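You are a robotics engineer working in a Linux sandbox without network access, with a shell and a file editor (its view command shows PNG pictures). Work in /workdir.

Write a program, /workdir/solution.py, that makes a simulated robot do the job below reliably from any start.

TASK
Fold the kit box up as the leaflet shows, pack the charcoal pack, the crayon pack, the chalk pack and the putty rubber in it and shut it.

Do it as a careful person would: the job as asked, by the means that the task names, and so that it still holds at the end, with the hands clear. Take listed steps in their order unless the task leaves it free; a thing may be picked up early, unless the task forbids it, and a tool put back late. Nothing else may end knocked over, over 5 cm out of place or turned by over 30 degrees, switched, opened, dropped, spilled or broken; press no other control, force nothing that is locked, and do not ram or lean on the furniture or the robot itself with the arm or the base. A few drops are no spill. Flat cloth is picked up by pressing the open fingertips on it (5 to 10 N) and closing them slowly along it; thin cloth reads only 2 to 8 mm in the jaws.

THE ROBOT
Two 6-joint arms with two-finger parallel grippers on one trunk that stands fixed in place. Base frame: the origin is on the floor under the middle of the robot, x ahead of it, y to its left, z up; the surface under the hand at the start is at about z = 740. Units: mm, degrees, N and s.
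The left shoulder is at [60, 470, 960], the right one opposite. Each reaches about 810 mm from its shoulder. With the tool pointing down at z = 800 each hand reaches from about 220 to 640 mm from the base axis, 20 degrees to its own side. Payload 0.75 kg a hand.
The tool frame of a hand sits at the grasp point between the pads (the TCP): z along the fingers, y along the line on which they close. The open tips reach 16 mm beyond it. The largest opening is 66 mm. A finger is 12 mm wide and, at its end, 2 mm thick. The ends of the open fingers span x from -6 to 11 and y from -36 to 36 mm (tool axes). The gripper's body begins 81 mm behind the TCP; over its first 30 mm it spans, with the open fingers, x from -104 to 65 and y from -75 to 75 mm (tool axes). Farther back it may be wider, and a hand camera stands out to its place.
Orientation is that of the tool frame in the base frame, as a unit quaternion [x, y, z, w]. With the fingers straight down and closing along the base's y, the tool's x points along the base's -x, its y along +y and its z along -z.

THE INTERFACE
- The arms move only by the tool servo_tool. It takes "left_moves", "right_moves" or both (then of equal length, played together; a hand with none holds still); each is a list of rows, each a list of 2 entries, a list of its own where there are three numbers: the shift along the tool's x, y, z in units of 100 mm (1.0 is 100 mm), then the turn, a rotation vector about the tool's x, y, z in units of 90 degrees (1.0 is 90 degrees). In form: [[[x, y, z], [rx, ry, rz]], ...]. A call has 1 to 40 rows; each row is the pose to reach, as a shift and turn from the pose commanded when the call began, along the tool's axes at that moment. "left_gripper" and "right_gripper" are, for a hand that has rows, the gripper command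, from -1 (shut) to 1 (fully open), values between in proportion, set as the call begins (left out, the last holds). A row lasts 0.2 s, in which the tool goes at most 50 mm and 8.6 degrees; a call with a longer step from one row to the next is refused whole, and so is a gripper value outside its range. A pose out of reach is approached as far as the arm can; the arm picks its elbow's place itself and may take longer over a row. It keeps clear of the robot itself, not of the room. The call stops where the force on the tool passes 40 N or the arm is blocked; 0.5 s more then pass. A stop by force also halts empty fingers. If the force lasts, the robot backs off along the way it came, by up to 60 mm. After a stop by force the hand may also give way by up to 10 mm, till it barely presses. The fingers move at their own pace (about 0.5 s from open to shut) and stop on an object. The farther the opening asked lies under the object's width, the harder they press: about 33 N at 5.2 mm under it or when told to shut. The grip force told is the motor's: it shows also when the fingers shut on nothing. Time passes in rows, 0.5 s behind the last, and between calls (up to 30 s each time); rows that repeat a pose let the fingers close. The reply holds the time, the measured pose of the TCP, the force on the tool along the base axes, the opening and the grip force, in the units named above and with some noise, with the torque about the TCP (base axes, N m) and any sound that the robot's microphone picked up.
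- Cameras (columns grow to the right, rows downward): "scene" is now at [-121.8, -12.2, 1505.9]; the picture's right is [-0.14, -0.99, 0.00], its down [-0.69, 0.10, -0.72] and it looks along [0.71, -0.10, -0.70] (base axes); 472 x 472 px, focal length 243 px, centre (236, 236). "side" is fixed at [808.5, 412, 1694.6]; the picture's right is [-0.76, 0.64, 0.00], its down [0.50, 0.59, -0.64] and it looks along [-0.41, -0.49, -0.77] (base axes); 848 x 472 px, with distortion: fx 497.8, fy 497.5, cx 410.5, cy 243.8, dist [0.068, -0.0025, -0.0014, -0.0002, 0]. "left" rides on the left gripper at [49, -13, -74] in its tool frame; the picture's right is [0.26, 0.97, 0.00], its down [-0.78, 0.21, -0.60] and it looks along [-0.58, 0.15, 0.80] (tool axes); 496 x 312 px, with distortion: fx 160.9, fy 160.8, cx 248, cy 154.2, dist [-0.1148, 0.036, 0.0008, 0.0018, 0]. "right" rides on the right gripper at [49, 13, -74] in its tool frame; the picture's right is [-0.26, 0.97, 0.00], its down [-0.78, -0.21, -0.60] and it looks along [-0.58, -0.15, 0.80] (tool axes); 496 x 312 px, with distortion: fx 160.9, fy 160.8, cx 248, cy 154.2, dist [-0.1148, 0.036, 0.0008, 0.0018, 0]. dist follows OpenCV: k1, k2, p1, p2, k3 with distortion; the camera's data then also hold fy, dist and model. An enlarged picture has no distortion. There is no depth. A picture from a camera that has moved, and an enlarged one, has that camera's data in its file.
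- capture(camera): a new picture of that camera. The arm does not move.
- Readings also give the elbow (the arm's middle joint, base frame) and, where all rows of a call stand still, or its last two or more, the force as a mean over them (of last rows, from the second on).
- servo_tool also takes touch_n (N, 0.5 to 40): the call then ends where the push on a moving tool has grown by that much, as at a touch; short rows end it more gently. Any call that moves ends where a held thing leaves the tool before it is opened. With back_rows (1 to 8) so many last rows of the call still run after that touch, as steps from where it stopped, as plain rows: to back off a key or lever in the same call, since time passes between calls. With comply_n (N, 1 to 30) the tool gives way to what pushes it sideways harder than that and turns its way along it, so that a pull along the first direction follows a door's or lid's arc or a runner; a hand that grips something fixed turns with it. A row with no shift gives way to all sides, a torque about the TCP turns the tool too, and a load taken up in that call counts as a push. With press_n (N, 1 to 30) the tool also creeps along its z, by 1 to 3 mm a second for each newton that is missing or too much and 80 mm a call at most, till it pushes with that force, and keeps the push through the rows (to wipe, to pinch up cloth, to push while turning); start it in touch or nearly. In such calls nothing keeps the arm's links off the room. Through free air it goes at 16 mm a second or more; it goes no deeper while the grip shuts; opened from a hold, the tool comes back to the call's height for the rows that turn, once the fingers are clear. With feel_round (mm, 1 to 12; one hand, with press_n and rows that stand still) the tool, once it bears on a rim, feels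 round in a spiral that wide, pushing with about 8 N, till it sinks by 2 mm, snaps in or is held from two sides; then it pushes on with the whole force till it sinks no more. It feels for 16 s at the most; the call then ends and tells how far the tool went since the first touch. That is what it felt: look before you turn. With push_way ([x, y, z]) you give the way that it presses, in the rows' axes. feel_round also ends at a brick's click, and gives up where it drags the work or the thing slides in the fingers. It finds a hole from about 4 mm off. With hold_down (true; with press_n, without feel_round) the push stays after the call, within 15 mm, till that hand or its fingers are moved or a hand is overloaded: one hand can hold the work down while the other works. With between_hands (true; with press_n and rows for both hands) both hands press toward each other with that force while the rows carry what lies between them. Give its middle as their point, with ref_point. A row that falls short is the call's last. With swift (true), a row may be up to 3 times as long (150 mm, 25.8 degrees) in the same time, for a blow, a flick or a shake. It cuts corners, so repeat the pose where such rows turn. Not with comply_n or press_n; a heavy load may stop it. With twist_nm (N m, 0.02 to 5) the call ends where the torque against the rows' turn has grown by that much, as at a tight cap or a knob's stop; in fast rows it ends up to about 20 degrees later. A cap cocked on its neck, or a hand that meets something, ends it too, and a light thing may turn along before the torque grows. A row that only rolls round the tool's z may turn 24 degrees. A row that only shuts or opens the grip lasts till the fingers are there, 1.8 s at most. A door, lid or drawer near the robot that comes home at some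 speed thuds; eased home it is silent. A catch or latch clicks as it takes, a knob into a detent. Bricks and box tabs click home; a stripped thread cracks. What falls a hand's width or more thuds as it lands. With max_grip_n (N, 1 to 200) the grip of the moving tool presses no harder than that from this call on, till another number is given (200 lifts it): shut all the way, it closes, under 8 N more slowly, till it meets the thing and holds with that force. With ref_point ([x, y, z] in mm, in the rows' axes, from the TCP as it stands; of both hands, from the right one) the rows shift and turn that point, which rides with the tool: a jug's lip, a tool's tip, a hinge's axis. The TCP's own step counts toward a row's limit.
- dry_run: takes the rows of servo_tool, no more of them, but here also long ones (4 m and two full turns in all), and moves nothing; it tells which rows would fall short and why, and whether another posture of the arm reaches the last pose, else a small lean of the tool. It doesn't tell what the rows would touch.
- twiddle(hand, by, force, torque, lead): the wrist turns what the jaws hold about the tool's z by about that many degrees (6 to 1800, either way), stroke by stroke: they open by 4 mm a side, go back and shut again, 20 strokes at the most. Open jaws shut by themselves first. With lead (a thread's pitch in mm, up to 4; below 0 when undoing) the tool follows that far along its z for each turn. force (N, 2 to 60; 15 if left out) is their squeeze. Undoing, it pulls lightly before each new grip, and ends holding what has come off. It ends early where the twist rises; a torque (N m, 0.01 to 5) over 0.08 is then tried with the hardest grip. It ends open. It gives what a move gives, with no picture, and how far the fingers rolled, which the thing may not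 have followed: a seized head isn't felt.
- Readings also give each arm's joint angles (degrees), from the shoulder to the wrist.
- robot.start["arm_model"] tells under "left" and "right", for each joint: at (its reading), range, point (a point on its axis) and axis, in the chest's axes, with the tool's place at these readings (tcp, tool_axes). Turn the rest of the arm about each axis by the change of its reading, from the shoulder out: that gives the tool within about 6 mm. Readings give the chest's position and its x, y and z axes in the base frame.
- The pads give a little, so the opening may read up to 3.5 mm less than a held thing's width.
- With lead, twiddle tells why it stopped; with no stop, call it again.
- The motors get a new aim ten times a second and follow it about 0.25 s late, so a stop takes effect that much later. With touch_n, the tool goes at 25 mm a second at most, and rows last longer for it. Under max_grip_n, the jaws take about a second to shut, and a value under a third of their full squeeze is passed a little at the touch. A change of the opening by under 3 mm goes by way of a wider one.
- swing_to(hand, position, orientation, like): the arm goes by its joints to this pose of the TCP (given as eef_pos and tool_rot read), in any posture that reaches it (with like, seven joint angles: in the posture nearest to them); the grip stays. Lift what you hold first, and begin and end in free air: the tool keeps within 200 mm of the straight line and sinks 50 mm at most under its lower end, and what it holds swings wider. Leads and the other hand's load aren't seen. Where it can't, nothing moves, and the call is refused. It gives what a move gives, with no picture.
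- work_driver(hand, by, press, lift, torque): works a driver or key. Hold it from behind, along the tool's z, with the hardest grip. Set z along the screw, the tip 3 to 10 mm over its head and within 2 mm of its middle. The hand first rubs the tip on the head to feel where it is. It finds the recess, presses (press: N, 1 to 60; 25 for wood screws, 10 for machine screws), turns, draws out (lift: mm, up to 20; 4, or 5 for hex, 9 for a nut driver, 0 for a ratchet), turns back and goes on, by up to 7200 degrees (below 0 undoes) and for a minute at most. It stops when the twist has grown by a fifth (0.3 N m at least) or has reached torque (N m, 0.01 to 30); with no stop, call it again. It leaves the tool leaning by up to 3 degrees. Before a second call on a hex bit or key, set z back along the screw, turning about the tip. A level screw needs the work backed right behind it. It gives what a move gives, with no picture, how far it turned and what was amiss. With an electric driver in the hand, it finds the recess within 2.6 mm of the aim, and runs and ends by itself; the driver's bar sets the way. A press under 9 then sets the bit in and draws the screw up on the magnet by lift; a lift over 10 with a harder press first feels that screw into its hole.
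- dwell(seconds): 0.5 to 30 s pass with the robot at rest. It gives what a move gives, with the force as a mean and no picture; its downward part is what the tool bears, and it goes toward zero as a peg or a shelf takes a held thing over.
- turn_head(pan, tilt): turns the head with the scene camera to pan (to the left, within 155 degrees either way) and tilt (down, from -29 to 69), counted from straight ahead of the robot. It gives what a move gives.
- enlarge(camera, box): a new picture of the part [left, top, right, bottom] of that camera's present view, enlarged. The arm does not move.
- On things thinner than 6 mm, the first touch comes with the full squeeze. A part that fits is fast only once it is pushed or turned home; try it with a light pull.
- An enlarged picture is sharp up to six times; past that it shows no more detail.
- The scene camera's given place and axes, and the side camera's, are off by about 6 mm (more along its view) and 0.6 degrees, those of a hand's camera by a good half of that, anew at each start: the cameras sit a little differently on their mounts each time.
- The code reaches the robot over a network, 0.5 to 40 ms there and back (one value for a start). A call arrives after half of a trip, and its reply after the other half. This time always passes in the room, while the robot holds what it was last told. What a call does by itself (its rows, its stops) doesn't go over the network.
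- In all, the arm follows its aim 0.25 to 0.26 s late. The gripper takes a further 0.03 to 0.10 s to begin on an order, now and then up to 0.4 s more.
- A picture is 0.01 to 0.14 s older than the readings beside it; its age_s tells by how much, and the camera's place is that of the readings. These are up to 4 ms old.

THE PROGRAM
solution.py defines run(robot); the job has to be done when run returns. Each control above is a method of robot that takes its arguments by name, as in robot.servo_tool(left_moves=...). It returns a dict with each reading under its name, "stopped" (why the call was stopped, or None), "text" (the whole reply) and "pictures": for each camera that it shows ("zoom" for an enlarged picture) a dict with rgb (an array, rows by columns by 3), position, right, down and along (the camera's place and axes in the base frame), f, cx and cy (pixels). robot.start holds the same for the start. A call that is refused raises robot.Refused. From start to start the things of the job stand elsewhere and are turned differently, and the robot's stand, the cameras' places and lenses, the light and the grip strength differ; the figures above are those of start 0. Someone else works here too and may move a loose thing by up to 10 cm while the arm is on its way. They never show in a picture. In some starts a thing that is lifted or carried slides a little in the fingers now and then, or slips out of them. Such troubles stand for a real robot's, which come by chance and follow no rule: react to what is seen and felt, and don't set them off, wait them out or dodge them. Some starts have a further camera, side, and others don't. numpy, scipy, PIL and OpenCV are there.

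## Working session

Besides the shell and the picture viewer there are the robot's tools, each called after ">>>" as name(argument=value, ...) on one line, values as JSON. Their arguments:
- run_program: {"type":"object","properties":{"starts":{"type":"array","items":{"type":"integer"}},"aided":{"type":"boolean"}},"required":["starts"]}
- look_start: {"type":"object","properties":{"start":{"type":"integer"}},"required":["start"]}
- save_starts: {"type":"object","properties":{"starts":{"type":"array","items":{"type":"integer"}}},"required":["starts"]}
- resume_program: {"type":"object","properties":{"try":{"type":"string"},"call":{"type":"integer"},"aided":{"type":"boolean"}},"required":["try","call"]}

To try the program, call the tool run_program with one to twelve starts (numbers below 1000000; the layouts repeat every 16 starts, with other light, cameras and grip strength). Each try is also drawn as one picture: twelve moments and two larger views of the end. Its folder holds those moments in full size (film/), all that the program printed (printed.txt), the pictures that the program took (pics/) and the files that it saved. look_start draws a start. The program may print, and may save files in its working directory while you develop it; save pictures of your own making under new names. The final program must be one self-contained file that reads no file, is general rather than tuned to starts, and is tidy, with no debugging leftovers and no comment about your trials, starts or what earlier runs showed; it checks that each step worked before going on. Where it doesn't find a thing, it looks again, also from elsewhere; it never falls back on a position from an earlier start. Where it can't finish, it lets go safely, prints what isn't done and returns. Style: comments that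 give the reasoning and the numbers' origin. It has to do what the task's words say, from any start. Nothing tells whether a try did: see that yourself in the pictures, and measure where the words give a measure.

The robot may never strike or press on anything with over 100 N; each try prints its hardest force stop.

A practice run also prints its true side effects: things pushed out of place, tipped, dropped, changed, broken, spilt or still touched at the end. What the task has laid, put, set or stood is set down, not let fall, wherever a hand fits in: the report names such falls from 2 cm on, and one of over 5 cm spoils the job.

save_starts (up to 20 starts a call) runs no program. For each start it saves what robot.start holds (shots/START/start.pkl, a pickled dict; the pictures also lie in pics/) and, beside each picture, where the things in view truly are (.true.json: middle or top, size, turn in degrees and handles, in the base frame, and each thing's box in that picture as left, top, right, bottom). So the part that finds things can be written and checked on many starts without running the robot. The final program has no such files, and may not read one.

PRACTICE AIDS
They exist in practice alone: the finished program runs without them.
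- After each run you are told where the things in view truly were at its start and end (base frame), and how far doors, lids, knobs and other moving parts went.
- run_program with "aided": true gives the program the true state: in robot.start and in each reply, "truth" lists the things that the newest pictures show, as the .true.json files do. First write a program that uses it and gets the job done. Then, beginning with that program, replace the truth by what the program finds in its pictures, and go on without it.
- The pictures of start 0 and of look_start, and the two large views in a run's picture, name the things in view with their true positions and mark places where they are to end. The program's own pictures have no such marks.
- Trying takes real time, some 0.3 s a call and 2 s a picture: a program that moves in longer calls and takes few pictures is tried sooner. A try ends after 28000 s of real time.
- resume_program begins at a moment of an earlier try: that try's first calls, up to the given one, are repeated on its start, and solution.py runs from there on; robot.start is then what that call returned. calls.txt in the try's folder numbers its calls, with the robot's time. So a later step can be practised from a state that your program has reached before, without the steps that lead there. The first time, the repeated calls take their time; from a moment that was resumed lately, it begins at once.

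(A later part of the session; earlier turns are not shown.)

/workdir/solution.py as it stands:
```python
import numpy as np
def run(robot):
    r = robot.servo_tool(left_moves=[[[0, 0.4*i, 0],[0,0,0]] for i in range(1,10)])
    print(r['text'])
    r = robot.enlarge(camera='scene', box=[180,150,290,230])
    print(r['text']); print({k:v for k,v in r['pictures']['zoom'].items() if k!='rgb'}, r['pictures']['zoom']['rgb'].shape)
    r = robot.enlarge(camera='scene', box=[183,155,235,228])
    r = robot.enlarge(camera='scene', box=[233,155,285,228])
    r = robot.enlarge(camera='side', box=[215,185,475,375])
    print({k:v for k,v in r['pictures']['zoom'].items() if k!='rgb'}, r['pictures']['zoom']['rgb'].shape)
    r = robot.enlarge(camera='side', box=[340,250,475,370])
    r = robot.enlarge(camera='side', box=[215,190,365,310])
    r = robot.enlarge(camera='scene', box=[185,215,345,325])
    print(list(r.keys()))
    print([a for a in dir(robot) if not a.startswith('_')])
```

View /workdir/pics/o.png

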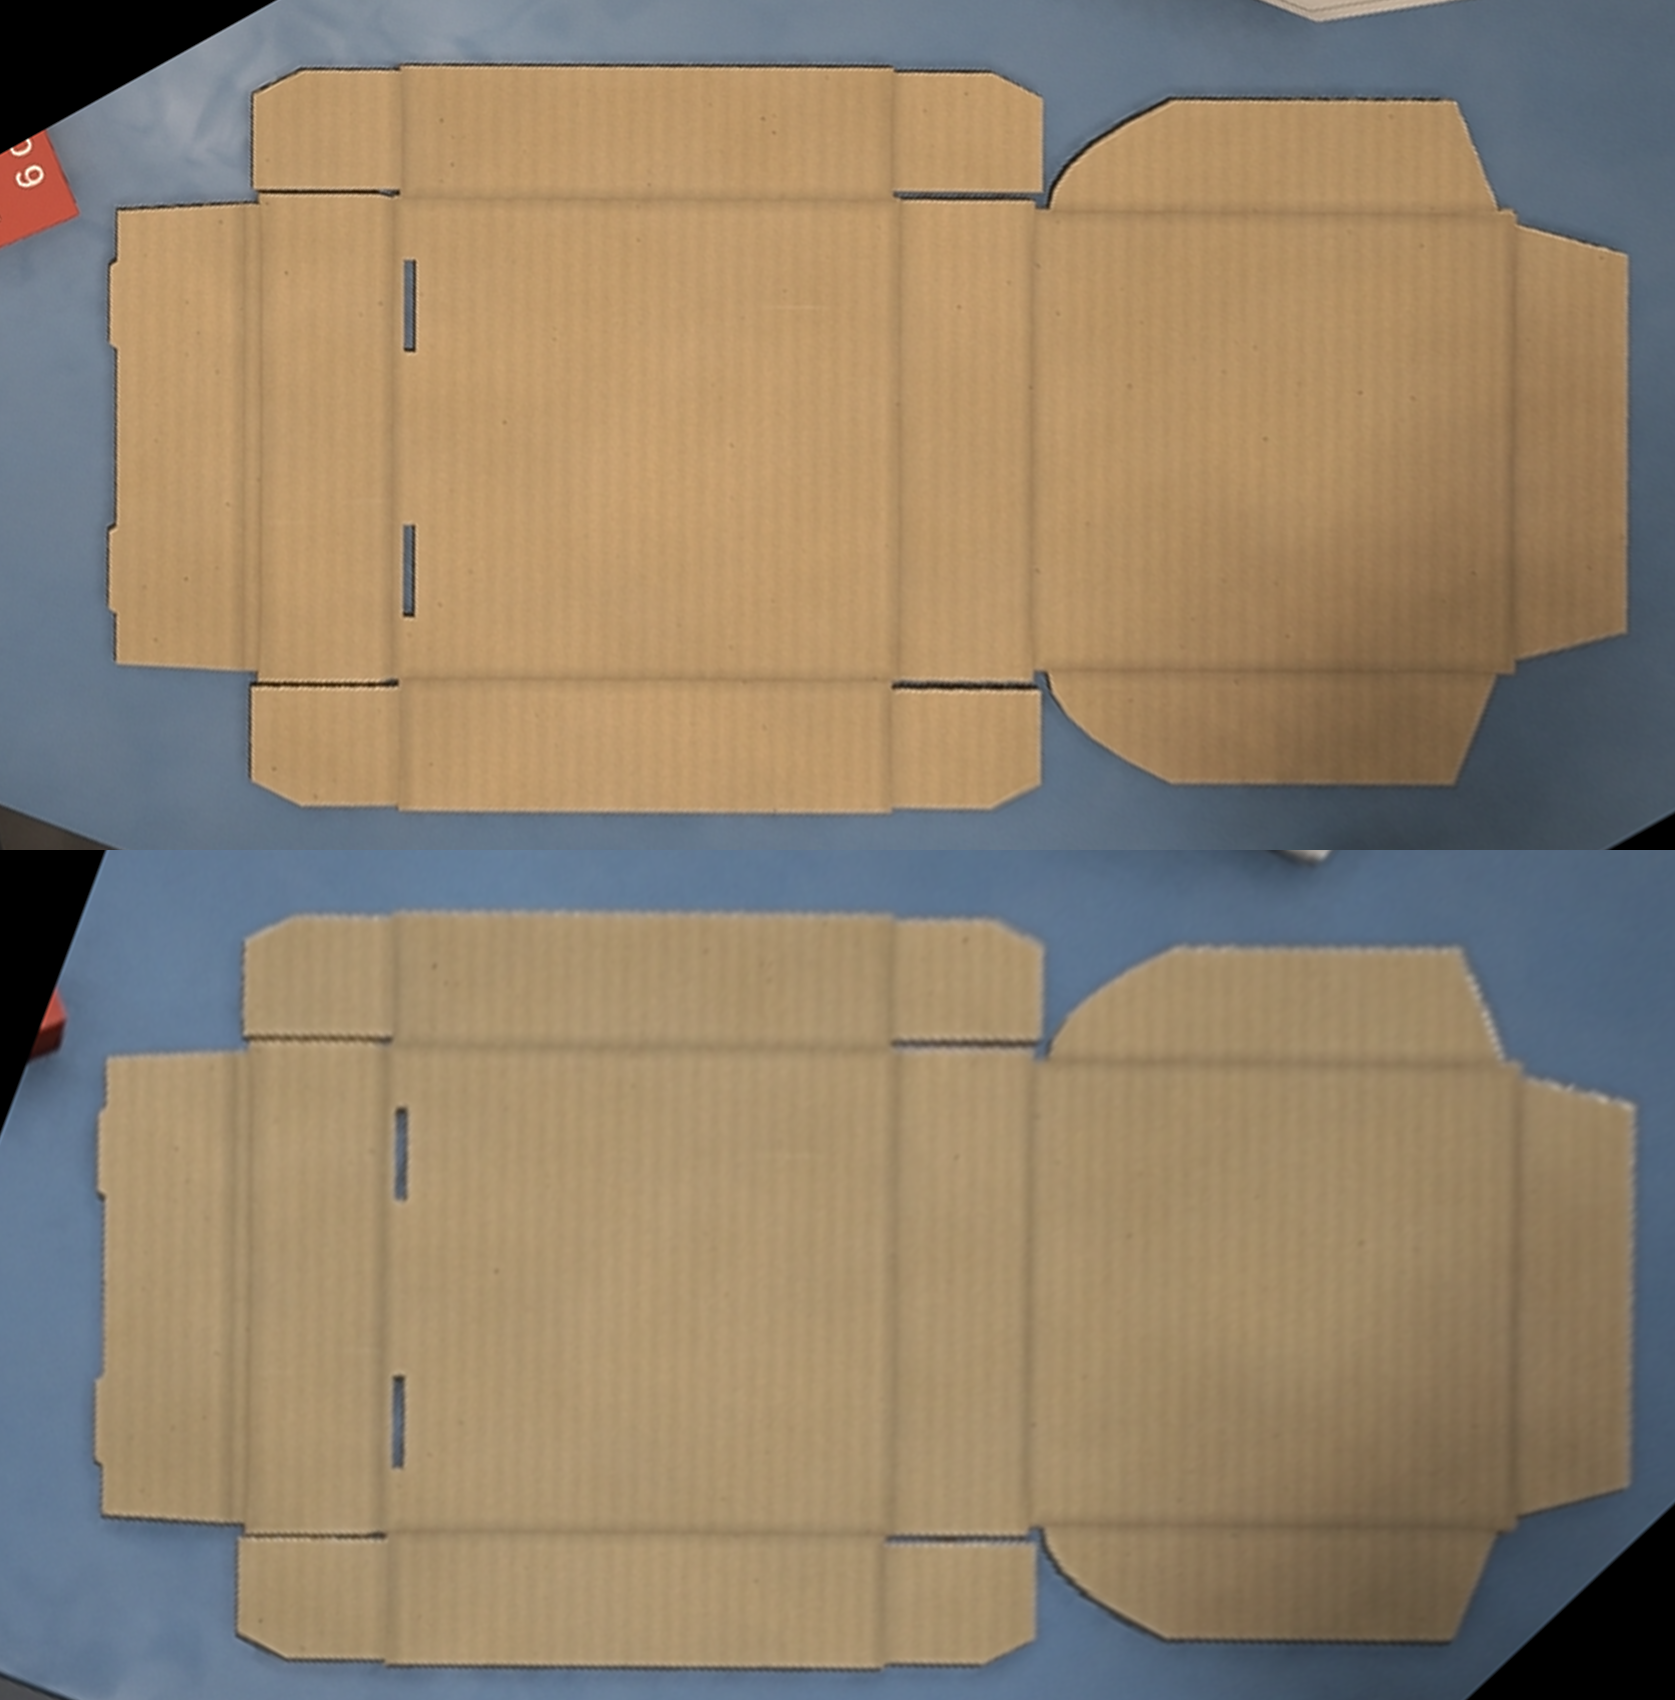

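```bash
cd /workdir; cat > tools/lib0.py <<'EOF'
import numpy as np, cv2, pickle, time
from scipy.spatial.transform import Rotation as Rot

def unit(v):
    v=np.asarray(v,float); return v/np.linalg.norm(v)
def frame(z,y):
    z=unit(z); y=np.asarray(y,float); y=unit(y-(y@z)*z)
    return np.column_stack([np.cross(y,z),y,z])
def rotv(v): return Rot.from_rotvec(v).as_matrix()
def logR(R): return Rot.from_matrix(R).as_rotvec()
DOWN=frame([0,0,-1],[0,1,0])
np.set_printoptions(precision=1,suppress=True,linewidth=200)

class Hand:
    def __init__(s,name): s.name=name
class Bot:
    def __init__(s,robot):
        s.r=robot; s.h={n:Hand(n) for n in ('left','right')}; s.L=s.h['left']; s.R=s.h['right']
        s.n=0; s.take(robot.start)
        for h in s.h.values(): h.cp=h.p.copy(); h.cR=h.R.copy()
    def take(s,r):
        s.last=r
        if 'left_eef_pos' in r:
            s.t=r['t']
            for n,h in s.h.items():
                h.p=np.array(r[n+'_eef_pos'],float); h.R=Rot.from_quat(r[n+'_tool_rot']).as_matrix()
                h.F=np.array(r[n+'_ft_force'],float); h.w=r[n+'_width']; h.q=np.array(r[n+'_joint angles'])
        return r
    def call(s,name,**kw):
        s.n+=1
        return s.take(getattr(s.r,name)(**kw))
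    def swing(s,h,p,R,**kw):
        r=s.call('swing_to',hand=h.name,position=[float(x) for x in p],orientation=[float(x) for x in Rot.from_matrix(R).as_quat()],**kw)
        h.cp=np.array(p,float); h.cR=R.copy(); return r
    def rows(s,paths,grip=None,**kw):
        n=max(len(v) for v in paths.values())
        for i0 in range(0,n,40):
            a=dict(kw)
            for h,P in paths.items():
                P=(P+[P[-1]]*(n-len(P)))[i0:i0+40]
                a[h.name+'_moves']=[[(h.cR.T@(p-h.cp)/100).tolist(),(logR(h.cR.T@R)/(np.pi/2)).tolist()] for p,R in P]
                if grip and h in grip: a[h.name+'_gripper']=float(np.clip(grip[h]/33-1,-1,1))
            r=s.call('servo_tool',**a)
            for h,P in paths.items():
                p,R=(P+[P[-1]]*(n-len(P)))[i0:i0+40][-1]; h.cp=np.array(p,float); h.cR=R
            if r['stopped']:
                print('STOP',s.n,r['stopped'])
                for h in paths: h.cp=h.p.copy(); h.cR=h.R.copy()
                return r
        return r
    def line(s,h,way,step=30,turn=7):
        out=[]; p0,R0=h.cp,h.cR
        for p,R in way:
            p=np.array(p,float); R=R0 if R is None else R
            w=logR(R0.T@R); n=int(max(1,np.ceil(max(np.linalg.norm(p-p0)/step,np.degrees(np.linalg.norm(w))/turn))))
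            out+=[(p0+(p-p0)*k/n,R0@rotv(w*k/n)) for k in range(1,n+1)]
            p0,R0=p,R
        return out
    def go(s,h,p,R=None,step=30,grip=None,**kw):
        return s.rows({h:s.line(h,[(p,R)],step)},None if grip is None else {h:grip},**kw)
    def via(s,h,way,step=30,grip=None,**kw):
        return s.rows({h:s.line(h,way,step)},None if grip is None else {h:grip},**kw)
    def show(s,h,tag=''):
        print(f'[{s.n}] {tag} {h.name[0]} cmd',h.cp,'err',h.p-h.cp,'rot',np.degrees(logR(h.R@h.cR.T)),'F',h.F,'w',h.w)
    def zoom(s,cam,P,half):
        c=s.r.start['pictures'][cam]; d=np.array(P,float)-c['position']; z=d@c['along']
        u=c['cx']+c['f']*(d@c['right'])/z; v=c['cy']+c['f']*(d@c['down'])/z; k=c['f']*half/z
        H,W=c['rgb'].shape[:2]
        return s.call('enlarge',camera=cam,box=[int(max(0,u-k*W/H)),int(max(0,v-k)),int(min(W,u+k*W/H)),int(min(H,v+k))])
EOF
cat > tools/e1.py <<'EOF'
def run(robot):
    b=Bot(robot); L,R=b.L,b.R
    side=robot.start['pictures']['side']; print(side['position'])
    b.swing(R,[350,-450,950],DOWN); b.show(R)
    b.swing(L,[450,300,1000],DOWN); b.show(L)
    # gripper seen broadside and edge-on from the side camera
    P=np.array([520,300,1150.]); d=unit(P-side['position'])
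    z=unit(np.array([0,0,-1.])-d*(-d[2])); y=np.cross(z,d)
    for k,(yy,g) in enumerate([(y,66),(y,0),(d,0),(-y,66)]):
        try:
            b.swing(L,P,frame(z,yy)); b.go(L,P,grip=g); b.go(L,P); b.show(L); print(L.q,L.R.round(3).tolist())
            b.zoom('side',P-70*z,120); b.zoom('side',P-20*z,55); b.call('capture',camera='left')
        except robot.Refused as e: print(e)
    b.swing(L,[350,420,850],DOWN); b.go(L,[350,420,790],grip=0)
    for z in list(range(775,725,-4))+list(range(735,780,8)):
        b.go(L,[350,420,z]); b.show(L)
    print(b.last['text']); print(b.last.get('truth'))
EOF
cat tools/lib0.py tools/e1.py > solution.py
```

```text
(no output)
```

>>> run_program(starts=[13])

```text
start 13: the program ran to its end; ended at 21 s after 27 calls; force stops 7, the hardest at 65 N; side effects: none; picture: runs/003_start13/film.png
truly, at the start (base frame, mm): kit box middle [373.0, -8.0, 741.0], turned -167.0 degrees; charcoal pack middle [252.0, 289.0, 749.0], turned 139.0 degrees; kit box inside top [374.0, -10.0, 743.0], turned -167.0 degrees; crayon pack middle [540.0, 289.0, 748.0], turned -119.0 degrees; chalk pack middle [427.0, -540.0, 750.0], turned 140.0 degrees; putty rubber middle [222.0, -330.0, 749.0], turned -21.0 degrees; kit box front wall middle [344.0, 117.0, 741.0], turned to -0.0 degrees (shut 90.0, open 0.0); kit box wall top middle [337.0, 146.0, 741.0], turned to -0.0 degrees (shut 90.0, open 0.0); kit box inner wall middle [330.0, 175.0, 741.0], turned to 0.0 degrees (shut 90.0, open 0.0); kit box right front ear middle [224.0, 88.0, 741.0], turned to -0.0 degrees (shut 90.0, open 0.0); kit box left front ear middle [464.0, 144.0, 741.0], turned to -0.0 degrees (shut 90.0, open 0.0); kit box lid middle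 [431.0, -252.0, 741.0], turned to 0.0 degrees (shut 90.0, open 0.0); kit box right side middle [254.0, -36.0, 741.0], turned to 0.0 degrees (shut 90.0, open 0.0); kit box right lid wing middle [322.0, -282.0, 741.0], turned to 0.0 degrees (shut 90.0, open 0.0); kit box lid flap middle [459.0, -368.0, 741.0], turned to 0.0 degrees (shut 90.0, open 0.0); kit box left side middle [493.0, 20.0, 741.0], turned to 0.0 degrees (shut 90.0, open 0.0)
truly, at the end (base frame, mm): kit box middle [373.0, -8.0, 741.0], turned -167.0 degrees; charcoal pack middle [252.0, 289.0, 749.0], turned 139.0 degrees; kit box inside top [374.0, -10.0, 743.0], turned -167.0 degrees; crayon pack middle [540.0, 289.0, 748.0], turned -119.0 degrees; chalk pack middle [427.0, -540.0, 750.0], turned 140.0 degrees; putty rubber middle [222.0, -330.0, 749.0], turned -21.0 degrees; kit box lid flap middle [459.0, -368.0, 741.0], turned to 0.0 degrees (shut 90.0, open 0.0); kit box inner wall middle [330.0, 175.0, 741.0], turned to 0.0 degrees (shut 90.0, open 0.0); kit box right lid wing middle [322.0, -282.0, 741.0], turned to 0.0 degrees (shut 90.0, open 0.0); kit box wall top middle [337.0, 146.0, 741.0], turned to -0.0 degrees (shut 90.0, open 0.0); kit box lid middle [431.0, -252.0, 741.0], turned to 0.0 degrees (shut 90.0, open 0.0); kit box left front ear middle [464.0, 144.0, 741.0], turned to -0.0 degrees (shut 90.0, open 0.0); kit box front wall middle [344.0, 117.0, 741.0], turned to -0.0 degrees (shut 90.0, open 0.0); kit box right front ear middle [224.0, 88.0, 741.0], turned to -0.0 degrees (shut 90.0, open 0.0); kit box left lid wing middle [542.0, -230.0, 741.0], turned to 0.0 degrees (shut 90.0, open 0.0); kit box right back ear middle [283.0, -160.0, 741.0], turned to 0.0 degrees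 (shut 90.0, open 0.0)
truly, parts that move: kit box front wall turns from 90 (shut) to 0 (open) degrees: -0 at the start, -0 to -0 on the way, -0 at the end; kit box wall top turns from 90 (shut) to 0 (open) degrees: -0 at the start, -0 to -0 on the way, -0 at the end; kit box inner wall turns from 90 (shut) to 0 (open) degrees: 0 at the start, 0 to 0 on the way, 0 at the end; kit box right front ear turns from 90 (shut) to 0 (open) degrees: -0 at the start, -0 to -0 on the way, -0 at the end; kit box left front ear turns from 90 (shut) to 0 (open) degrees: -0 at the start, -0 to -0 on the way, -0 at the end; kit box lid turns from 90 (shut) to 0 (open) degrees: 0 at the start, 0 to 0 on the way, 0 at the end; kit box right side turns from 90 (shut) to 0 (open) degrees: 0 at the start, 0 to 0 on the way, 0 at the end; kit box right lid wing turns from 90 (shut) to 0 (open) degrees: 0 at the start, 0 to 0 on the way, 0 at the end
.] rot [0. 0. 0.] F [-3.4 -0.9  2.2] w 0.0
STOP 19 stopped in row 1 (left hand): the force on the tool passed its limit at 64 N (the readings are from after the stop); the commanded pose is now the measured one
[19]  l cmd [348.8 420.5 756.3] err [0. 0. 0.] rot [0. 0. 0.] F [-6.2  1.1  0.9] w 0.0
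STOP 20 stopped in row 1 (left hand): the force on the tool passed its limit at 65 N (the readings are from after the stop); the commanded pose is now the measured one
[20]  l cmd [348.3 421.  756. ] err [0. 0. 0.] rot [0. 0. 0.] F [-5.6  0.6  1.3] w 0.0
STOP 21 stopped in row 1 (left hand): the force on the tool passed its limit at 55 N (the readings are from after the stop); the commanded pose is now the measured one
[21]  l cmd [348.2 421.2 755.8] err [0. 0. 0.] rot [0. 0. 0.] F [ 0.7 -0.6  6.8] w 0.0
STOP 22 stopped in row 1 (left hand): the force on the tool passed its limit at 53 N (the readings are from after the stop); the commanded pose is now the measured one
[22]  l cmd [348.  421.2 755.9] err [0. 0. 0.] rot [0. 0. 0.] F [-3.2 -0.7  0.7] w 0.0
STOP 23 stopped in row 1 (left hand): the force on the tool passed its limit at 48 N (the readings are from after the stop); the commanded pose is now the measured one
[23]  l cmd [348.  421.3 755.8] err [0. 0. 0.] rot [0. 0. 0.] F [-4.2 -1.   4.3] w 0.0
[24]  l cmd [350. 420. 751.] err [-1.8  1.3  4.8] rot [-0.  -0.1  0. ] F [-12.2   3.7  18.4] w 0.0
[25]  l cmd [350. 420. 759.] err [-1.9  1.2 -3.1] rot [0.1 0.1 0. ] F [-2.4  3.2  0.6] w 0.0
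[26]  l cmd [350. 420. 767.] err [-5.4  0.2 -8.2] rot [0.2 1.  0. ] F [-1.7  1.9 -6.9] w 0.0
[27]  l cmd [350. 420. 775.] err [-5.1  0.6 -7.8] rot [0.2 0.9 0. ] F [-1.3  0.4 -6. ] w 0.0
t: 20.7
left_eef_pos: [344.9, 420.6, 767.2]
left_tool_rot: [0.001, 1.0, 0.001, 0.003]
left_ft_force: [-1.3, 0.4, -6.0]
left_moment: [-0.05, -0.26, 0.0]
left_width: 0.0
left_grasp_force: 0.0
left_joint angles: [9.9, 16.8, 0.0, 134.4, -0.4, 28.6, 10.1]
left_elbow: [202.6, 444.2, 1230.8]
right_eef_pos: [348.6, -450.4, 942.5]
right_tool_rot: [0.0, 1.0, -0.002, -0.013]
right_ft_force: [0.3, 0.1, 0.2]
right_moment: [0.01, 0.1, -0.01]
right_width: 66.1
right_grasp_force: 0.0
right_joint angles: [3.9, -7.3, 0.0, 121.5, 0.0, 67.4, 3.9]
right_elbow: [79.4, -469.4, 1264.8]
left joints allow a turn about the tool's z of: [180.0, -160.0]
chest position: [-0.1, -0.1, 960.0]
chest axes: [[1.0, 0.0, 0.0], [0.0, 1.0, 0.0], [0.0, 0.0, 1.0]]
head pan, tilt: [-7.8, 53.0]
stops so far: 7, the hardest at 65 N
None
```

```bash
cd /workdir; head -32 runs/003_start13/printed.txt; ls runs/003_start13/pics | grep png; cat > tools/mont.py <<'EOF'
import sys
from PIL import Image, ImageDraw
def mont(files,out,cols=3,w=560):
    ims=[Image.open(f).convert('RGB') for f in files]
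    ims=[im.resize((w,int(im.height*w/im.width)),Image.LANCZOS) for im in ims]
    h=max(im.height for im in ims); rows=(len(ims)+cols-1)//cols
    W=Image.new('RGB',(w*cols,h*rows))
    for i,im in enumerate(ims):
        ImageDraw.Draw(im).text((3,3),files[i].split('/')[-1][:-4],fill=(255,255,0)); W.paste(im,((i%cols)*w,(i//cols)*h))
    W.save(out)
if __name__=='__main__':
    mont(sys.argv[3:],'/workdir/pics/m.png',int(sys.argv[1]),int(sys.argv[2]))
EOF
python3 tools/mont.py 3 600 $(ls runs/003_start13/pics/*.png | grep -v 000_)
```

```text
[ 666.3  829.3 1760.3]
[1]  r cmd [ 350. -450.  950.] err [ 0.1  0.3 -6.6] rot [-0.1  1.6  0. ] F [8.1 0.4 1. ] w 66.1
[2]  l cmd [ 450.  300. 1000.] err [  0.6  -2.1 -16.7] rot [ 0.9  1.9 -0.1] F [10.3 -5.7  1.5] w 65.8
it found no way there; nothing moved
it found no way there; nothing moved
it found no way there; nothing moved
it found no way there; nothing moved
[9]  l cmd [350. 420. 775.] err [-0.7  1.  -0.2] rot [ 0.1  0.  -0.1] F [ 2.7 -0.2  4.6] w 0.0
[10]  l cmd [350. 420. 771.] err [-1.   1.1 -0.5] rot [ 0.1  0.2 -0.1] F [1.5 0.3 4.8] w 0.0
[11]  l cmd [350. 420. 767.] err [-1.4  1.4 -0.3] rot [0.1 0.2 0. ] F [ 1.8 -1.3  4.7] w 0.0
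[12]  l cmd [350. 420. 763.] err [-0.9  1.3  0.3] rot [0.1 0.2 0. ] F [-0.3 -0.3  4.6] w 0.0
[13]  l cmd [350. 420. 759.] err [-1.4  1.  -0.1] rot [ 0.1  0.3 -0.1] F [1.2 0.5 5. ] w 0.0
[14]  l cmd [350. 420. 755.] err [-1.1  0.9  0.9] rot [ 0.1  0.1 -0.1] F [0.2 1.5 7.4] w 0.0
[15]  l cmd [350. 420. 751.] err [-0.9  1.   4.7] rot [ 0.1  0.1 -0.1] F [-7.3  3.9 22.7] w 0.0
[16]  l cmd [350. 420. 747.] err [-0.7  1.1  8.6] rot [ 0.1  0.  -0.1] F [-12.5   5.   37.4] w 0.0
STOP 17 stopped in row 1 (left hand): the force on the tool passed its limit at 40 N (the readings are from after the stop); the commanded pose is now the measured one
[17]  l cmd [349.3 420.2 755.9] err [0. 0. 0.] rot [0. 0. 0.] F [ 3.3 -0.5 -2.3] w 0.0
STOP 18 stopped in row 1 (left hand): the force on the tool passed its limit at 62 N (the readings are from after the stop); the commanded pose is now the measured one
[18]  l cmd [349.4 420.2 755.9] err [0. 0. 0.] rot [0. 0. 0.] F [-3.4 -0.9  2.2] w 0.0
STOP 19 stopped in row 1 (left hand): the force on the tool passed its limit at 64 N (the readings are from after the stop); the commanded pose is now the measured one
[19]  l cmd [348.8 420.5 756.3] err [0. 0. 0.] rot [0. 0. 0.] F [-6.2  1.1  0.9] w 0.0
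STOP 20 stopped in row 1 (left hand): the force on the tool passed its limit at 65 N (the readings are from after the stop); the commanded pose is now the measured one
[20]  l cmd [348.3 421.  756. ] err [0. 0. 0.] rot [0. 0. 0.] F [-5.6  0.6  1.3] w 0.0
STOP 21 stopped in row 1 (left hand): the force on the tool passed its limit at 55 N (the readings are from after the stop); the commanded pose is now the measured one
[21]  l cmd [348.2 421.2 755.8] err [0. 0. 0.] rot [0. 0. 0.] F [ 0.7 -0.6  6.8] w 0.0
STOP 22 stopped in row 1 (left hand): the force on the tool passed its limit at 53 N (the readings are from after the stop); the commanded pose is now the measured one
[22]  l cmd [348.  421.2 755.9] err [0. 0. 0.] rot [0. 0. 0.] F [-3.2 -0.7  0.7] w 0.0
STOP 23 stopped in row 1 (left hand): the force on the tool passed its limit at 48 N (the readings are from after the stop); the commanded pose is now the measured one
[23]  l cmd [348.  421.3 755.8] err [0. 0. 0.] rot [0. 0. 0.] F [-4.2 -1.   4.3] w 0.0
[24]  l cmd [350. 420. 751.] err [-1.8  1.3  4.8] rot [-0.  -0.1  0. ] F [-12.2   3.7  18.4] w 0.0
[25]  l cmd [350. 420. 759.] err [-1.9  1.2 -3.1] rot [0.1 0.1 0. ] F [-2.4  3.2  0.6] w 0.0
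[26]  l cmd [350. 420. 767.] err [-5.4  0.2 -8.2] rot [0.2 1.  0. ] F [-1.7  1.9 -6.9] w 0.0
000_left.png
000_right.png
000_scene.png
000_side.pngTraceback (most recent call last):
  File "/workdir/tools/mont.py", line 12, in <module>
    mont(sys.argv[3:],'/workdir/pics/m.png',int(sys.argv[1]),int(sys.argv[2]))
    ~~~~^^^^^^^^^^^^^^^^^^^^^^^^^^^^^^^^^^^^^^^^^^^^^^^^^^^^^^^^^^^^^^^^^^^^^^
  File "/workdir/tools/mont.py", line 6, in mont
    h=max(im.height for im in ims); rows=(len(ims)+cols-1)//cols
ValueError: max() iterable argument is empty
```

View /workdir/pics/m.png

```text
The path /workdir/pics/m.png does not exist. Please provide a valid path.
```

```bash
cd /workdir; cat >> tools/lib0.py <<'EOF'

def Rz(a): c,s=np.cos(a),np.sin(a); return np.array([[c,-s,0],[s,c,0],[0,0,1.]])
def Ry(a): c,s=np.cos(a),np.sin(a); return np.array([[c,0,s],[0,1,0],[-s,0,c]])
def Rx(a): c,s=np.cos(a),np.sin(a); return np.array([[1,0,0],[0,c,-s],[0,s,c]])
LIM=np.array([[-175,175],[-104,70],[2,178],[-175,175],[-105,126],[-175,175.]])
def ik(name,p,R):
    """both wrist solutions as (q6 in degrees, margin)"""
    sg=1 if name=='right' else -1
    w=np.asarray(p,float)-199.7*R[:,2]-np.array([60,-470*sg,960.])
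    a,bb=305.9,300.; d=np.linalg.norm(w); r=np.hypot(w[0],w[1])
    c=(d*d-a*a-bb*bb)/(2*a*bb)
    if abs(c)>1: return []
    th=np.arccos(c); q1=np.arctan2(w[1],w[0])
    up=np.arctan2(r,w[2])-np.arctan2(bb*np.sin(th),a+bb*np.cos(th))
    M=(Rz(q1)@Ry(up+th)).T@R; out=[]
    for s in (1,-1):
        q6=s*np.arccos(np.clip(M[2,2],-1,1)); q5=np.arctan2(s*M[1,2],s*M[0,2]); q7=np.arctan2(s*M[2,1],-s*M[2,0])
        q=np.degrees([sg*q1,up-0.1974,th+0.1974,sg*q5,q6,sg*q7])
        out.append((q,min(np.min(q-LIM[:,0]),np.min(LIM[:,1]-q),606-d)))
    return out
EOF
python3 -c "
exec(open('tools/lib0.py').read())
d=pickle.load(open('shots/0/start.pkl','rb'))
for n in ('left','right'): print(ik(n,d[n+'_eef_pos'],Rot.from_quat(d[n+'_tool_rot']).as_matrix()),d[n+'_joint angles'])
for s in range(16):
    d=pickle.load(open(f'shots/{s}/start.pkl','rb'))
    print(s,d['pictures']['scene']['position'],round(d['pictures']['scene']['f']),d['pictures']['side']['position'],d['head pan, tilt'],d['left_eef_pos'],d['right_eef_pos'],d['chest position'],d['pictures']['left']['f'])
"
cat > tools/e1.py <<'EOF'
def run(robot):
    b=Bot(robot); L,R=b.L,b.R
    side=robot.start['pictures']['side']; print(side['position'])
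    b.swing(R,[350,-450,950],DOWN); b.show(R)
    P=np.array([640,450,1150.]); d=unit(P-side['position'])
    z=unit(np.array([1,0,0.])-d*(d[0])); y=np.cross(z,d)
    for k,(yy,g) in enumerate([(y,66),(y,0),(d,0),(-y,66)]):
        try:
            print(ik('left',P,frame(z,yy)))
            b.swing(L,P,frame(z,yy)); b.go(L,P,grip=g); b.go(L,P); b.show(L); print(L.q,L.R.round(3).tolist())
            b.zoom('side',P-80*z,130); b.zoom('side',P-20*z,50); b.call('capture',camera='left')
        except robot.Refused as e: print(e)
EOF
cat tools/lib0.py tools/e1.py > solution.py
```

```text
[(array([57.5, 44.3, 38.6,  0. , 98. , 57.5]), np.float64(17.142831789267234)), (array([  57.5,   44.3,   38.6, -180. ,  -98. , -122.5]), np.float64(-4.9830411333831535))] [57.5, 44.4, 0.0, 38.3, 0.1, 98.1, 57.4]
[(array([14.6,  1.1, 90.4, -0.2, 89. , 14.5]), np.float64(36.99399253047871)), (array([  14.6,    1.1,   90.4,  179.8,  -89. , -165.5]), np.float64(-4.782087652344046))] [14.5, 1.2, 0.0, 90.2, -0.1, 89.2, 14.4]
0 [-121.8  -12.2 1505.9] 243 [ 808.5  412.  1694.6] [-8.2, 44.3] [354.1, 8.7, 970.8] [412.2, -379.2, 1051.1] [-0.0, 0.2, 960.1] 160.9
1 [-118.8    4.7 1510.1] 186 [  98.6  800.9 1462.9] [3.0, 41.5] [320.6, 151.7, 1048.6] [347.2, -65.2, 973.6] [-0.0, -0.1, 960.0] 160.9
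2 [-124.1   26.1 1507.5] 177 [-322.1 1407.5 1751.4] [17.5, 43.3] [391.1, 329.7, 1028.3] [354.0, -19.6, 998.3] [0.1, 0.1, 959.9] 160.9
3 [-126.5    8.2 1497.9] 211 [ 235.1 1155.3 1748.5] [5.8, 49.8] [360.6, 212.0, 1006.4] [283.8, -52.4, 946.2] [0.0, -0.0, 960.0] 160.9
4 [-139.2   -1.4 1482.8] 212 [ -30.6 -752.2 2039.9] [-1.2, 61.4] [396.8, 131.0, 970.0] [378.2, -178.6, 973.8] [-0.1, 0.0, 959.9] 160.9
5 [-125.5    7.6 1499.3] 206 [ 215.3 1248.2 1642.5] [5.3, 48.9] [450.2, 391.4, 1012.5] [287.5, -36.8, 997.0] [-0.0, -0.1, 960.0] 160.9
6 [-140.     9.2 1482.6] 177 [-320.5 -939.6 2150. ] [7.8, 61.6] [380.9, 244.0, 976.0] [328.9, -132.2, 1029.3] [-0.0, -0.1, 959.9] 160.9
7 [-139.2    1.  1482.8] 180 [ 139.2  803.5 1490.2] [0.9, 61.4] [323.2, 144.8, 1036.9] [280.3, -72.5, 1034.3] [0.1, -0.1, 959.9] 160.9
8 [-134.5   -7.1 1487.9] 240 [ 207.7  562.8 1631.9] [-5.6, 57.2] [341.6, 94.2, 1025.8] [318.6, -155.0, 1068.2] [0.0, -0.0, 959.9] 160.9
9 [-131.2   -6.3 1491.6] 191 [ 154.1  679.2 1410.3] [-4.8, 54.4] [288.5, 28.5, 1073.1] [363.4, -277.1, 1030.9] [-0.0, 0.1, 960.2] 160.9
10 [-136.4    5.2 1484.6] 195 [ 273.6 1071.8 1781.8] [4.3, 59.4] [354.4, 221.9, 972.5] [346.5, -73.9, 1026.2] [0.0, -0.0, 959.9] 160.9
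11 [-126.7   -7.2 1497.5] 178 [ 856.1 -411.4 1598.9] [-5.1, 50.1] [373.7, 187.8, 978.1] [386.3, -158.6, 980.3] [0.0, 0.0, 960.0] 160.9
12 [-141.1    2.3 1481. ] 182 [ 128.1  849.3 1431.4] [2.0, 62.9] [349.5, 230.0, 1071.0] [279.0, -78.7, 1060.6] [0.2, 0.0, 960.1] 160.9
13 [-130.1  -10.5 1493.5] 208 [ 666.3  829.3 1760.3] [-7.8, 53.0] [335.1, 113.8, 981.7] [410.8, -273.7, 1024.1] [-0.1, -0.1, 960.0] 160.9
14 [-139.4   -1.5 1482.6] 237 [  91.2  893.2 1781.9] [-1.2, 61.6] [385.5, 161.4, 982.4] [277.6, -83.6, 1062.2] [-0.1, -0.2, 960.0] 160.9
15 [-126.6   -8.3 1497.7] 244 [-180.   406.8 1632. ] [-5.9, 49.9] [335.7, 112.7, 1041.8] [323.0, -144.9, 1005.2] [-0.1, -0.1, 960.0] 160.9
```

>>> run_program(starts=[13])

```text
start 13: the program ran to its end; ended at 18 s after 25 calls; force stops 0; side effects: none; picture: runs/004_start13/film.png
truly, at the start (base frame, mm): kit box middle [373.0, -8.0, 741.0], turned -167.0 degrees; charcoal pack middle [252.0, 289.0, 749.0], turned 139.0 degrees; kit box inside top [374.0, -10.0, 743.0], turned -167.0 degrees; crayon pack middle [540.0, 289.0, 748.0], turned -119.0 degrees; chalk pack middle [427.0, -540.0, 750.0], turned 140.0 degrees; putty rubber middle [222.0, -330.0, 749.0], turned -21.0 degrees; kit box front wall middle [344.0, 117.0, 741.0], turned to -0.0 degrees (shut 90.0, open 0.0); kit box wall top middle [337.0, 146.0, 741.0], turned to -0.0 degrees (shut 90.0, open 0.0); kit box inner wall middle [330.0, 175.0, 741.0], turned to 0.0 degrees (shut 90.0, open 0.0); kit box right front ear middle [224.0, 88.0, 741.0], turned to -0.0 degrees (shut 90.0, open 0.0); kit box left front ear middle [464.0, 144.0, 741.0], turned to -0.0 degrees (shut 90.0, open 0.0); kit box lid middle [431.0, -252.0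, 741.0], turned to 0.0 degrees (shut 90.0, open 0.0); kit box right side middle [254.0, -36.0, 741.0], turned to 0.0 degrees (shut 90.0, open 0.0); kit box right lid wing middle [322.0, -282.0, 741.0], turned to 0.0 degrees (shut 90.0, open 0.0); kit box lid flap middle [459.0, -368.0, 741.0], turned to 0.0 degrees (shut 90.0, open 0.0); kit box left side middle [493.0, 20.0, 741.0], turned to 0.0 degrees (shut 90.0, open 0.0)
truly, at the end (base frame, mm): kit box middle [373.0, -8.0, 741.0], turned -167.0 degrees; charcoal pack middle [252.0, 289.0, 749.0], turned 139.0 degrees; kit box inside top [374.0, -10.0, 743.0], turned -167.0 degrees; crayon pack middle [540.0, 289.0, 748.0], turned -119.0 degrees; chalk pack middle [427.0, -540.0, 750.0], turned 140.0 degrees; putty rubber middle [222.0, -330.0, 749.0], turned -21.0 degrees; kit box lid flap middle [459.0, -368.0, 741.0], turned to 0.0 degrees (shut 90.0, open 0.0); kit box right lid wing middle [322.0, -282.0, 741.0], turned to 0.0 degrees (shut 90.0, open 0.0); kit box lid middle [431.0, -252.0, 741.0], turned to 0.0 degrees (shut 90.0, open 0.0); kit box left lid wing middle [542.0, -230.0, 741.0], turned to 0.0 degrees (shut 90.0, open 0.0); kit box right back ear middle [283.0, -160.0, 741.0], turned to 0.0 degrees (shut 90.0, open 0.0); kit box back wall middle [403.0, -133.0, 741.0], turned to -0.0 degrees (shut 90.0, open 0.0); kit box left back ear middle [522.0, -104.0, 741.0], turned to 0.0 degrees (shut 90.0, open 0.0)
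truly, parts that move: kit box front wall turns from 90 (shut) to 0 (open) degrees: -0 at the start, -0 to -0 on the way, -0 at the end; kit box wall top turns from 90 (shut) to 0 (open) degrees: -0 at the start, -0 to -0 on the way, -0 at the end; kit box inner wall turns from 90 (shut) to 0 (open) degrees: 0 at the start, 0 to 0 on the way, 0 at the end; kit box right front ear turns from 90 (shut) to 0 (open) degrees: -0 at the start, -0 to -0 on the way, -0 at the end; kit box left front ear turns from 90 (shut) to 0 (open) degrees: -0 at the start, -0 to -0 on the way, -0 at the end; kit box lid turns from 90 (shut) to 0 (open) degrees: 0 at the start, 0 to 0 on the way, 0 at the end; kit box right side turns from 90 (shut) to 0 (open) degrees: 0 at the start, 0 to 0 on the way, 0 at the end; kit box right lid wing turns from 90 (shut) to 0 (open) degrees: 0 at the start, 0 to 0 on the way, 0 at the end
[ 666.3  829.3 1760.3]
[1]  r cmd [ 350. -450.  950.] err [ 0.1  0.1 -6.9] rot [-0.1  1.7  0. ] F [8.1 0.4 1. ] w 66.1
[(array([   2.4,    7. ,  101.3, -175.4,   16.6, -152.5]), np.float64(-0.36112190495342134)), (array([  2.4,   7. , 101.3,   4.6, -16.6,  27.5]), np.float64(63.026675474344614))]
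[4]  l cmd [ 640.  450. 1150.] err [  6.9  -1.8 -24. ] rot [-0.   2.6 -0.1] F [10.8 -1.8 -0.3] w 65.8
[  2.6   9.3   0.  101.3   4.6 -16.2  27.6] [[-0.076, -0.022, 0.997], [-0.527, 0.849, -0.022], [-0.846, -0.527, -0.076]]
[(array([   2.4,    7. ,  101.3, -175.4,   16.6, -152.5]), np.float64(-0.36112190495342134)), (array([  2.4,   7. , 101.3,   4.6, -16.6,  27.5]), np.float64(63.026675474344614))]
[10]  l cmd [ 640.  450. 1150.] err [  6.6   0.4 -24. ] rot [0.1 2.6 0.1] F [ 9.1 -0.3 -1. ] w 0.1
[  2.4   9.2   0.  101.3   5.1 -16.2  27.1] [[-0.074, -0.025, 0.997], [-0.526, 0.85, -0.017], [-0.847, -0.526, -0.076]]
[(array([   2.4,    7. ,  101.3, -175.4,   16.6,  -62.5]), np.float64(-0.36112190495342134)), (array([  2.4,   7. , 101.3,   4.6, -16.6, 117.5]), np.float64(57.52759070397633))]
[16]  l cmd [ 640.  450. 1150.] err [  6.1  -0.7 -23.3] rot [ 0.2  2.4 -0.2] F [ 7.9  0.4 -0.6] w 0.1
[  2.4   9.1   0.  101.4   3.7 -16.3 118.1] [[0.02, -0.074, 0.997], [-0.852, -0.524, -0.022], [0.524, -0.849, -0.074]]
[(array([   2.4,    7. ,  101.3, -175.4,   16.6,   27.5]), np.float64(-0.36112190495342134)), (array([   2.4,    7. ,  101.3,    4.6,  -16.6, -152.5]), np.float64(22.472409296023642))]
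[22]  l cmd [ 640.  450. 1150.] err [  5.7  -1.4 -22.2] rot [-0.1  2.3 -0.4] F [ 0.6 -0.3  0.6] w 66.0
[   2.4    9.     0.   101.5    3.4  -16.6 -151.1] [[0.074, 0.015, 0.997], [0.529, -0.848, -0.026], [0.845, 0.53, -0.07]]
```

```bash
cd /workdir; python3 tools/mont.py 3 620 $(ls runs/004_start13/pics/*.png | grep -v 000_)
```

```text
(no output)
```

View /workdir/pics/m.png

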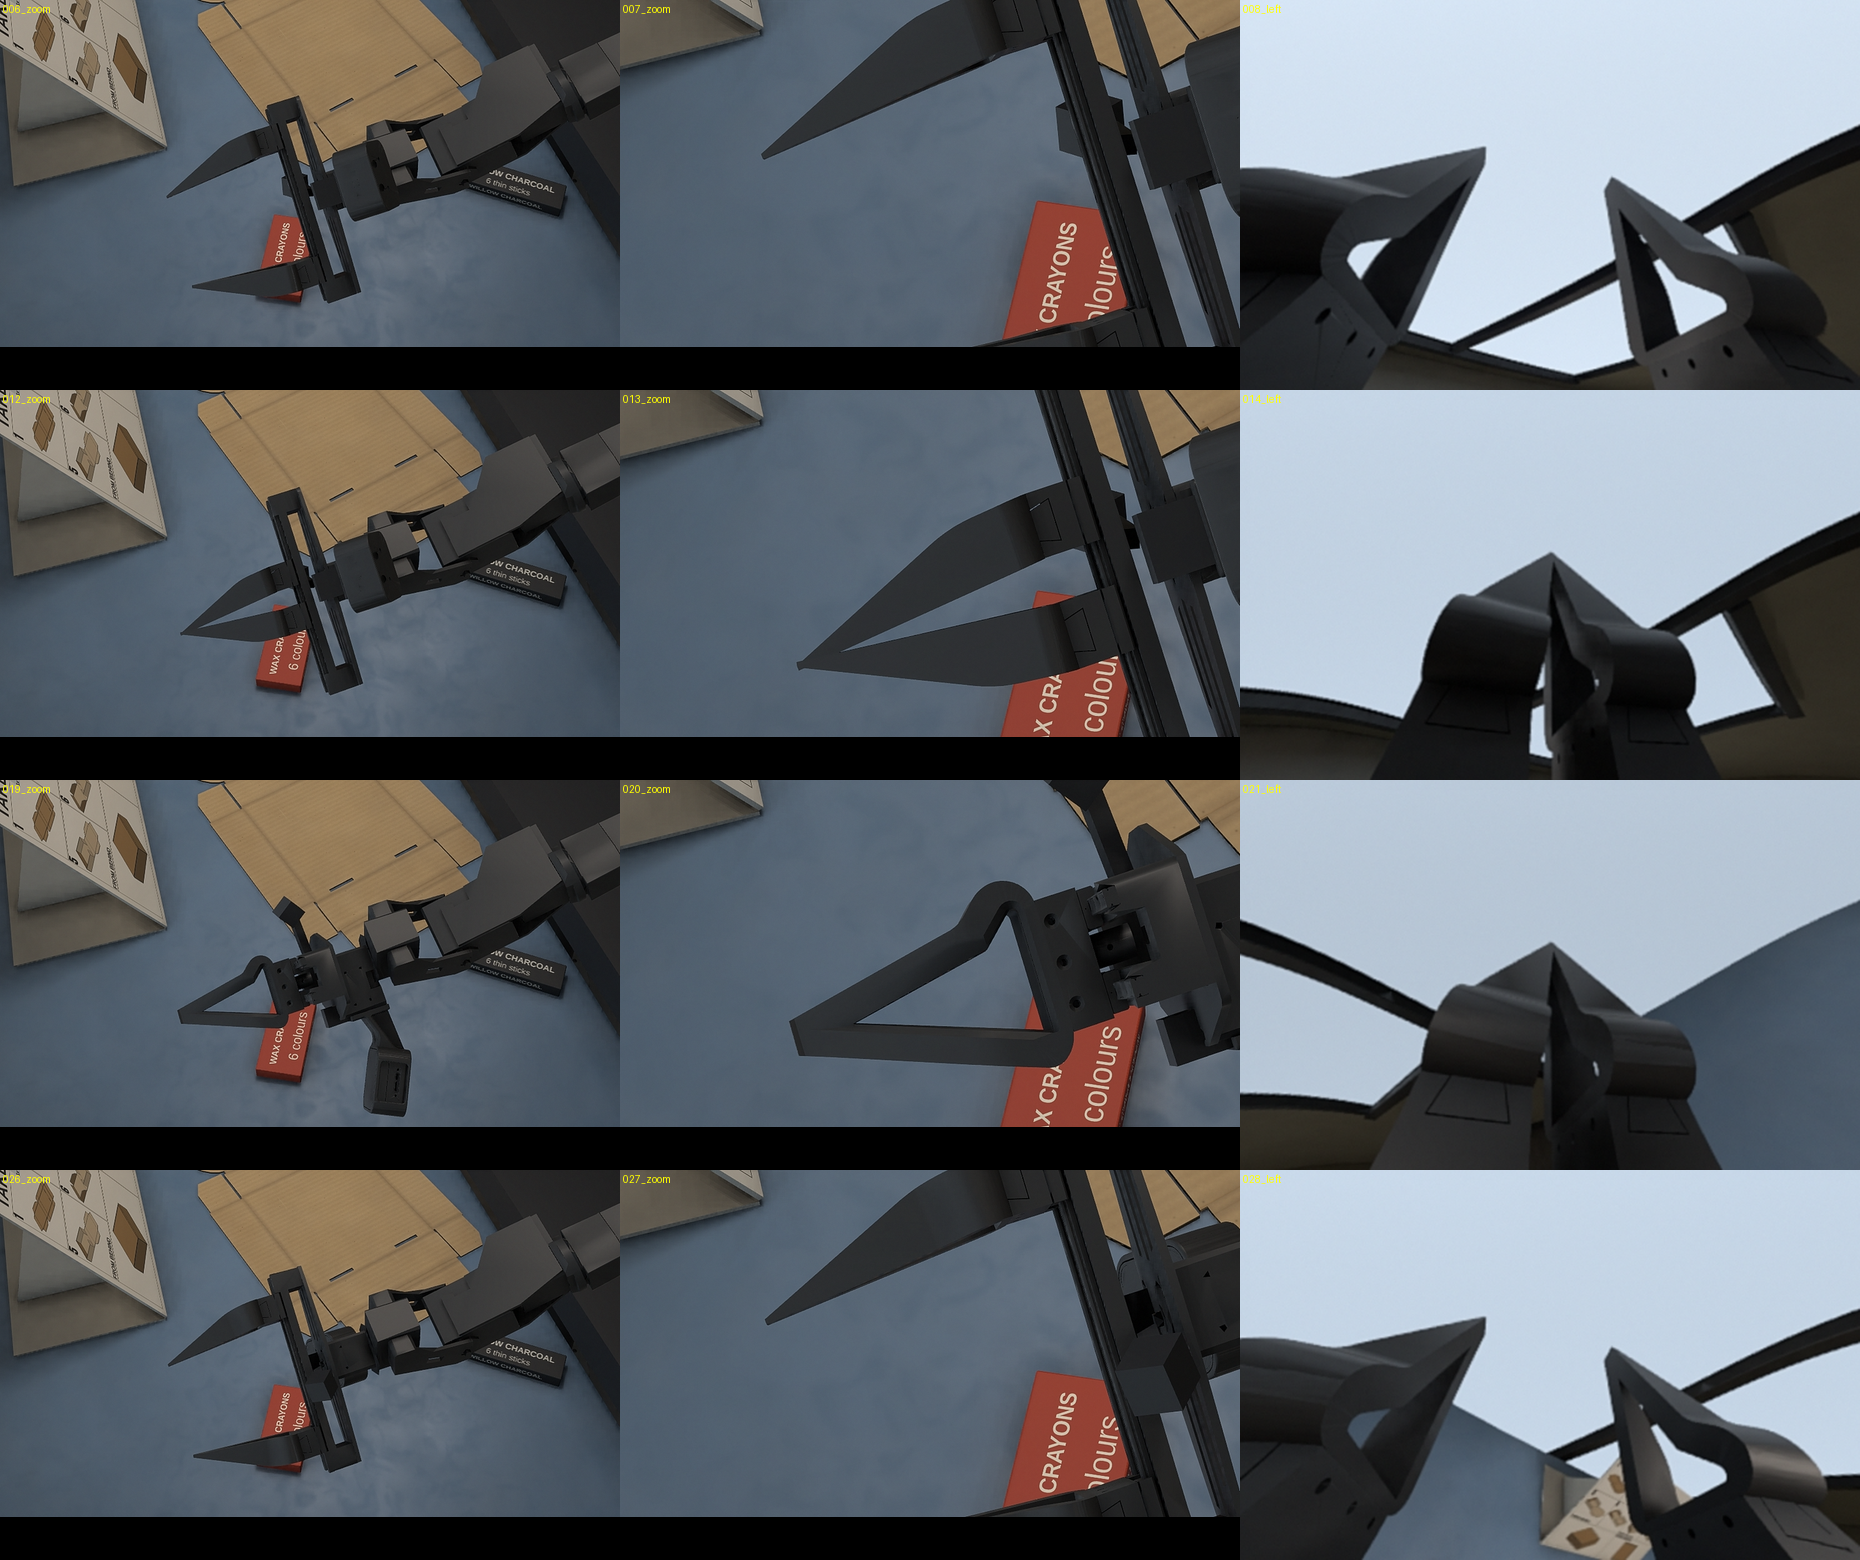

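```bash
cd /workdir; cat >> tools/lib0.py <<'EOF'

class Box:
    def __init__(s,c,yaw):
        s.c=np.array([c[0],c[1],740.]); s.M=Rz(np.radians(yaw))
    def P(s,u,v,z=0): return s.c+s.M@np.array([u,v,z],float)
    def D(s,u,v,z=0): return s.M@np.array([u,v,z],float)
    def inv(s,p): return s.M.T@(np.asarray(p)-s.c)
def truth(b,cam='scene'):
    r=b.call('capture',camera=cam); T={t['name']:t for t in r['truth']}
    return T
def angles(T): return {k[8:]:round(t['now']) for k,t in T.items() if 'now' in t and abs(t['now'])>0.6}, T.get('kit box',{}).get('centre'), T.get('kit box',{}).get('yaw'), T.get('kit box',{}).get('tilt')
def settle(b,h,p,R,n=2,grip=None):
    """go so that the reading is at p,R"""
    b.go(h,p,R,grip=grip)
    for i in range(n):
        b.go(h,h.cp+(p-h.p),R@h.R.T@h.cR)
def lower(b,h,extra=3.,maxd=40):
    z0=h.p[2]-h.cp[2]; F0=h.F[2]
    for i in range(int(maxd/2)):
        zp=h.p[2]; b.go(h,h.cp-[0,0,2]); b.show(h,'low')
        if i>2 and h.F[2]>9 and zp-h.p[2]<0.8: break
EOF
cat > tools/e2.py <<'EOF'
def run(robot):
    b=Bot(robot); L,R=b.L,b.R
    T={t['name']:t for t in robot.start['truth']}; B=Box(T['kit box']['centre'],T['kit box']['yaw'])
    RR=frame(B.D(-0.2,-0.45,-1),B.D(1,0,0)); 
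    if max(m for q,m in ik('right',B.P(0,50,20),RR))<5: print('flip')
    print(ik('right',B.P(20,60,20),RR))
    b.swing(L,[380,300,900],DOWN)
    b.swing(R,B.P(20,60,100),RR); settle(b,R,B.P(20,60,28),RR,grip=0); lower(b,R)
    RL=frame(B.D(0.3,0.6,-1),B.D(-1,0,0)); tip=np.array([2.5,33,16])
    print(ik('left',B.P(-165,-50,10)-RL@tip,RL))
    b.swing(L,B.P(-165,-50,100)-RL@tip,RL); settle(b,L,B.P(-165,-50,14)-RL@tip,RL); lower(b,L)
    b.zoom('side',B.P(-130,-50,20),80); b.call('capture',camera='left')
    for i in range(6):
        b.go(L,L.cp+B.D(5,0,0)); b.show(L,'in'); print(B.inv(L.p+L.R@tip))
    print(angles(truth(b,'side'))); b.zoom('side',B.P(-130,-50,20),80)
    for i in range(8):
        b.go(L,L.cp+B.D(0.5*i,0,4)); b.show(L,'up'); print(B.inv(L.p+L.R@tip))
        if i%2: print(angles(truth(b,'side')))
    b.zoom('side',B.P(-130,-50,20),80); b.call('capture',camera='left')
EOF
cat tools/lib0.py tools/e2.py > solution.py
```

```text
(no output)
```

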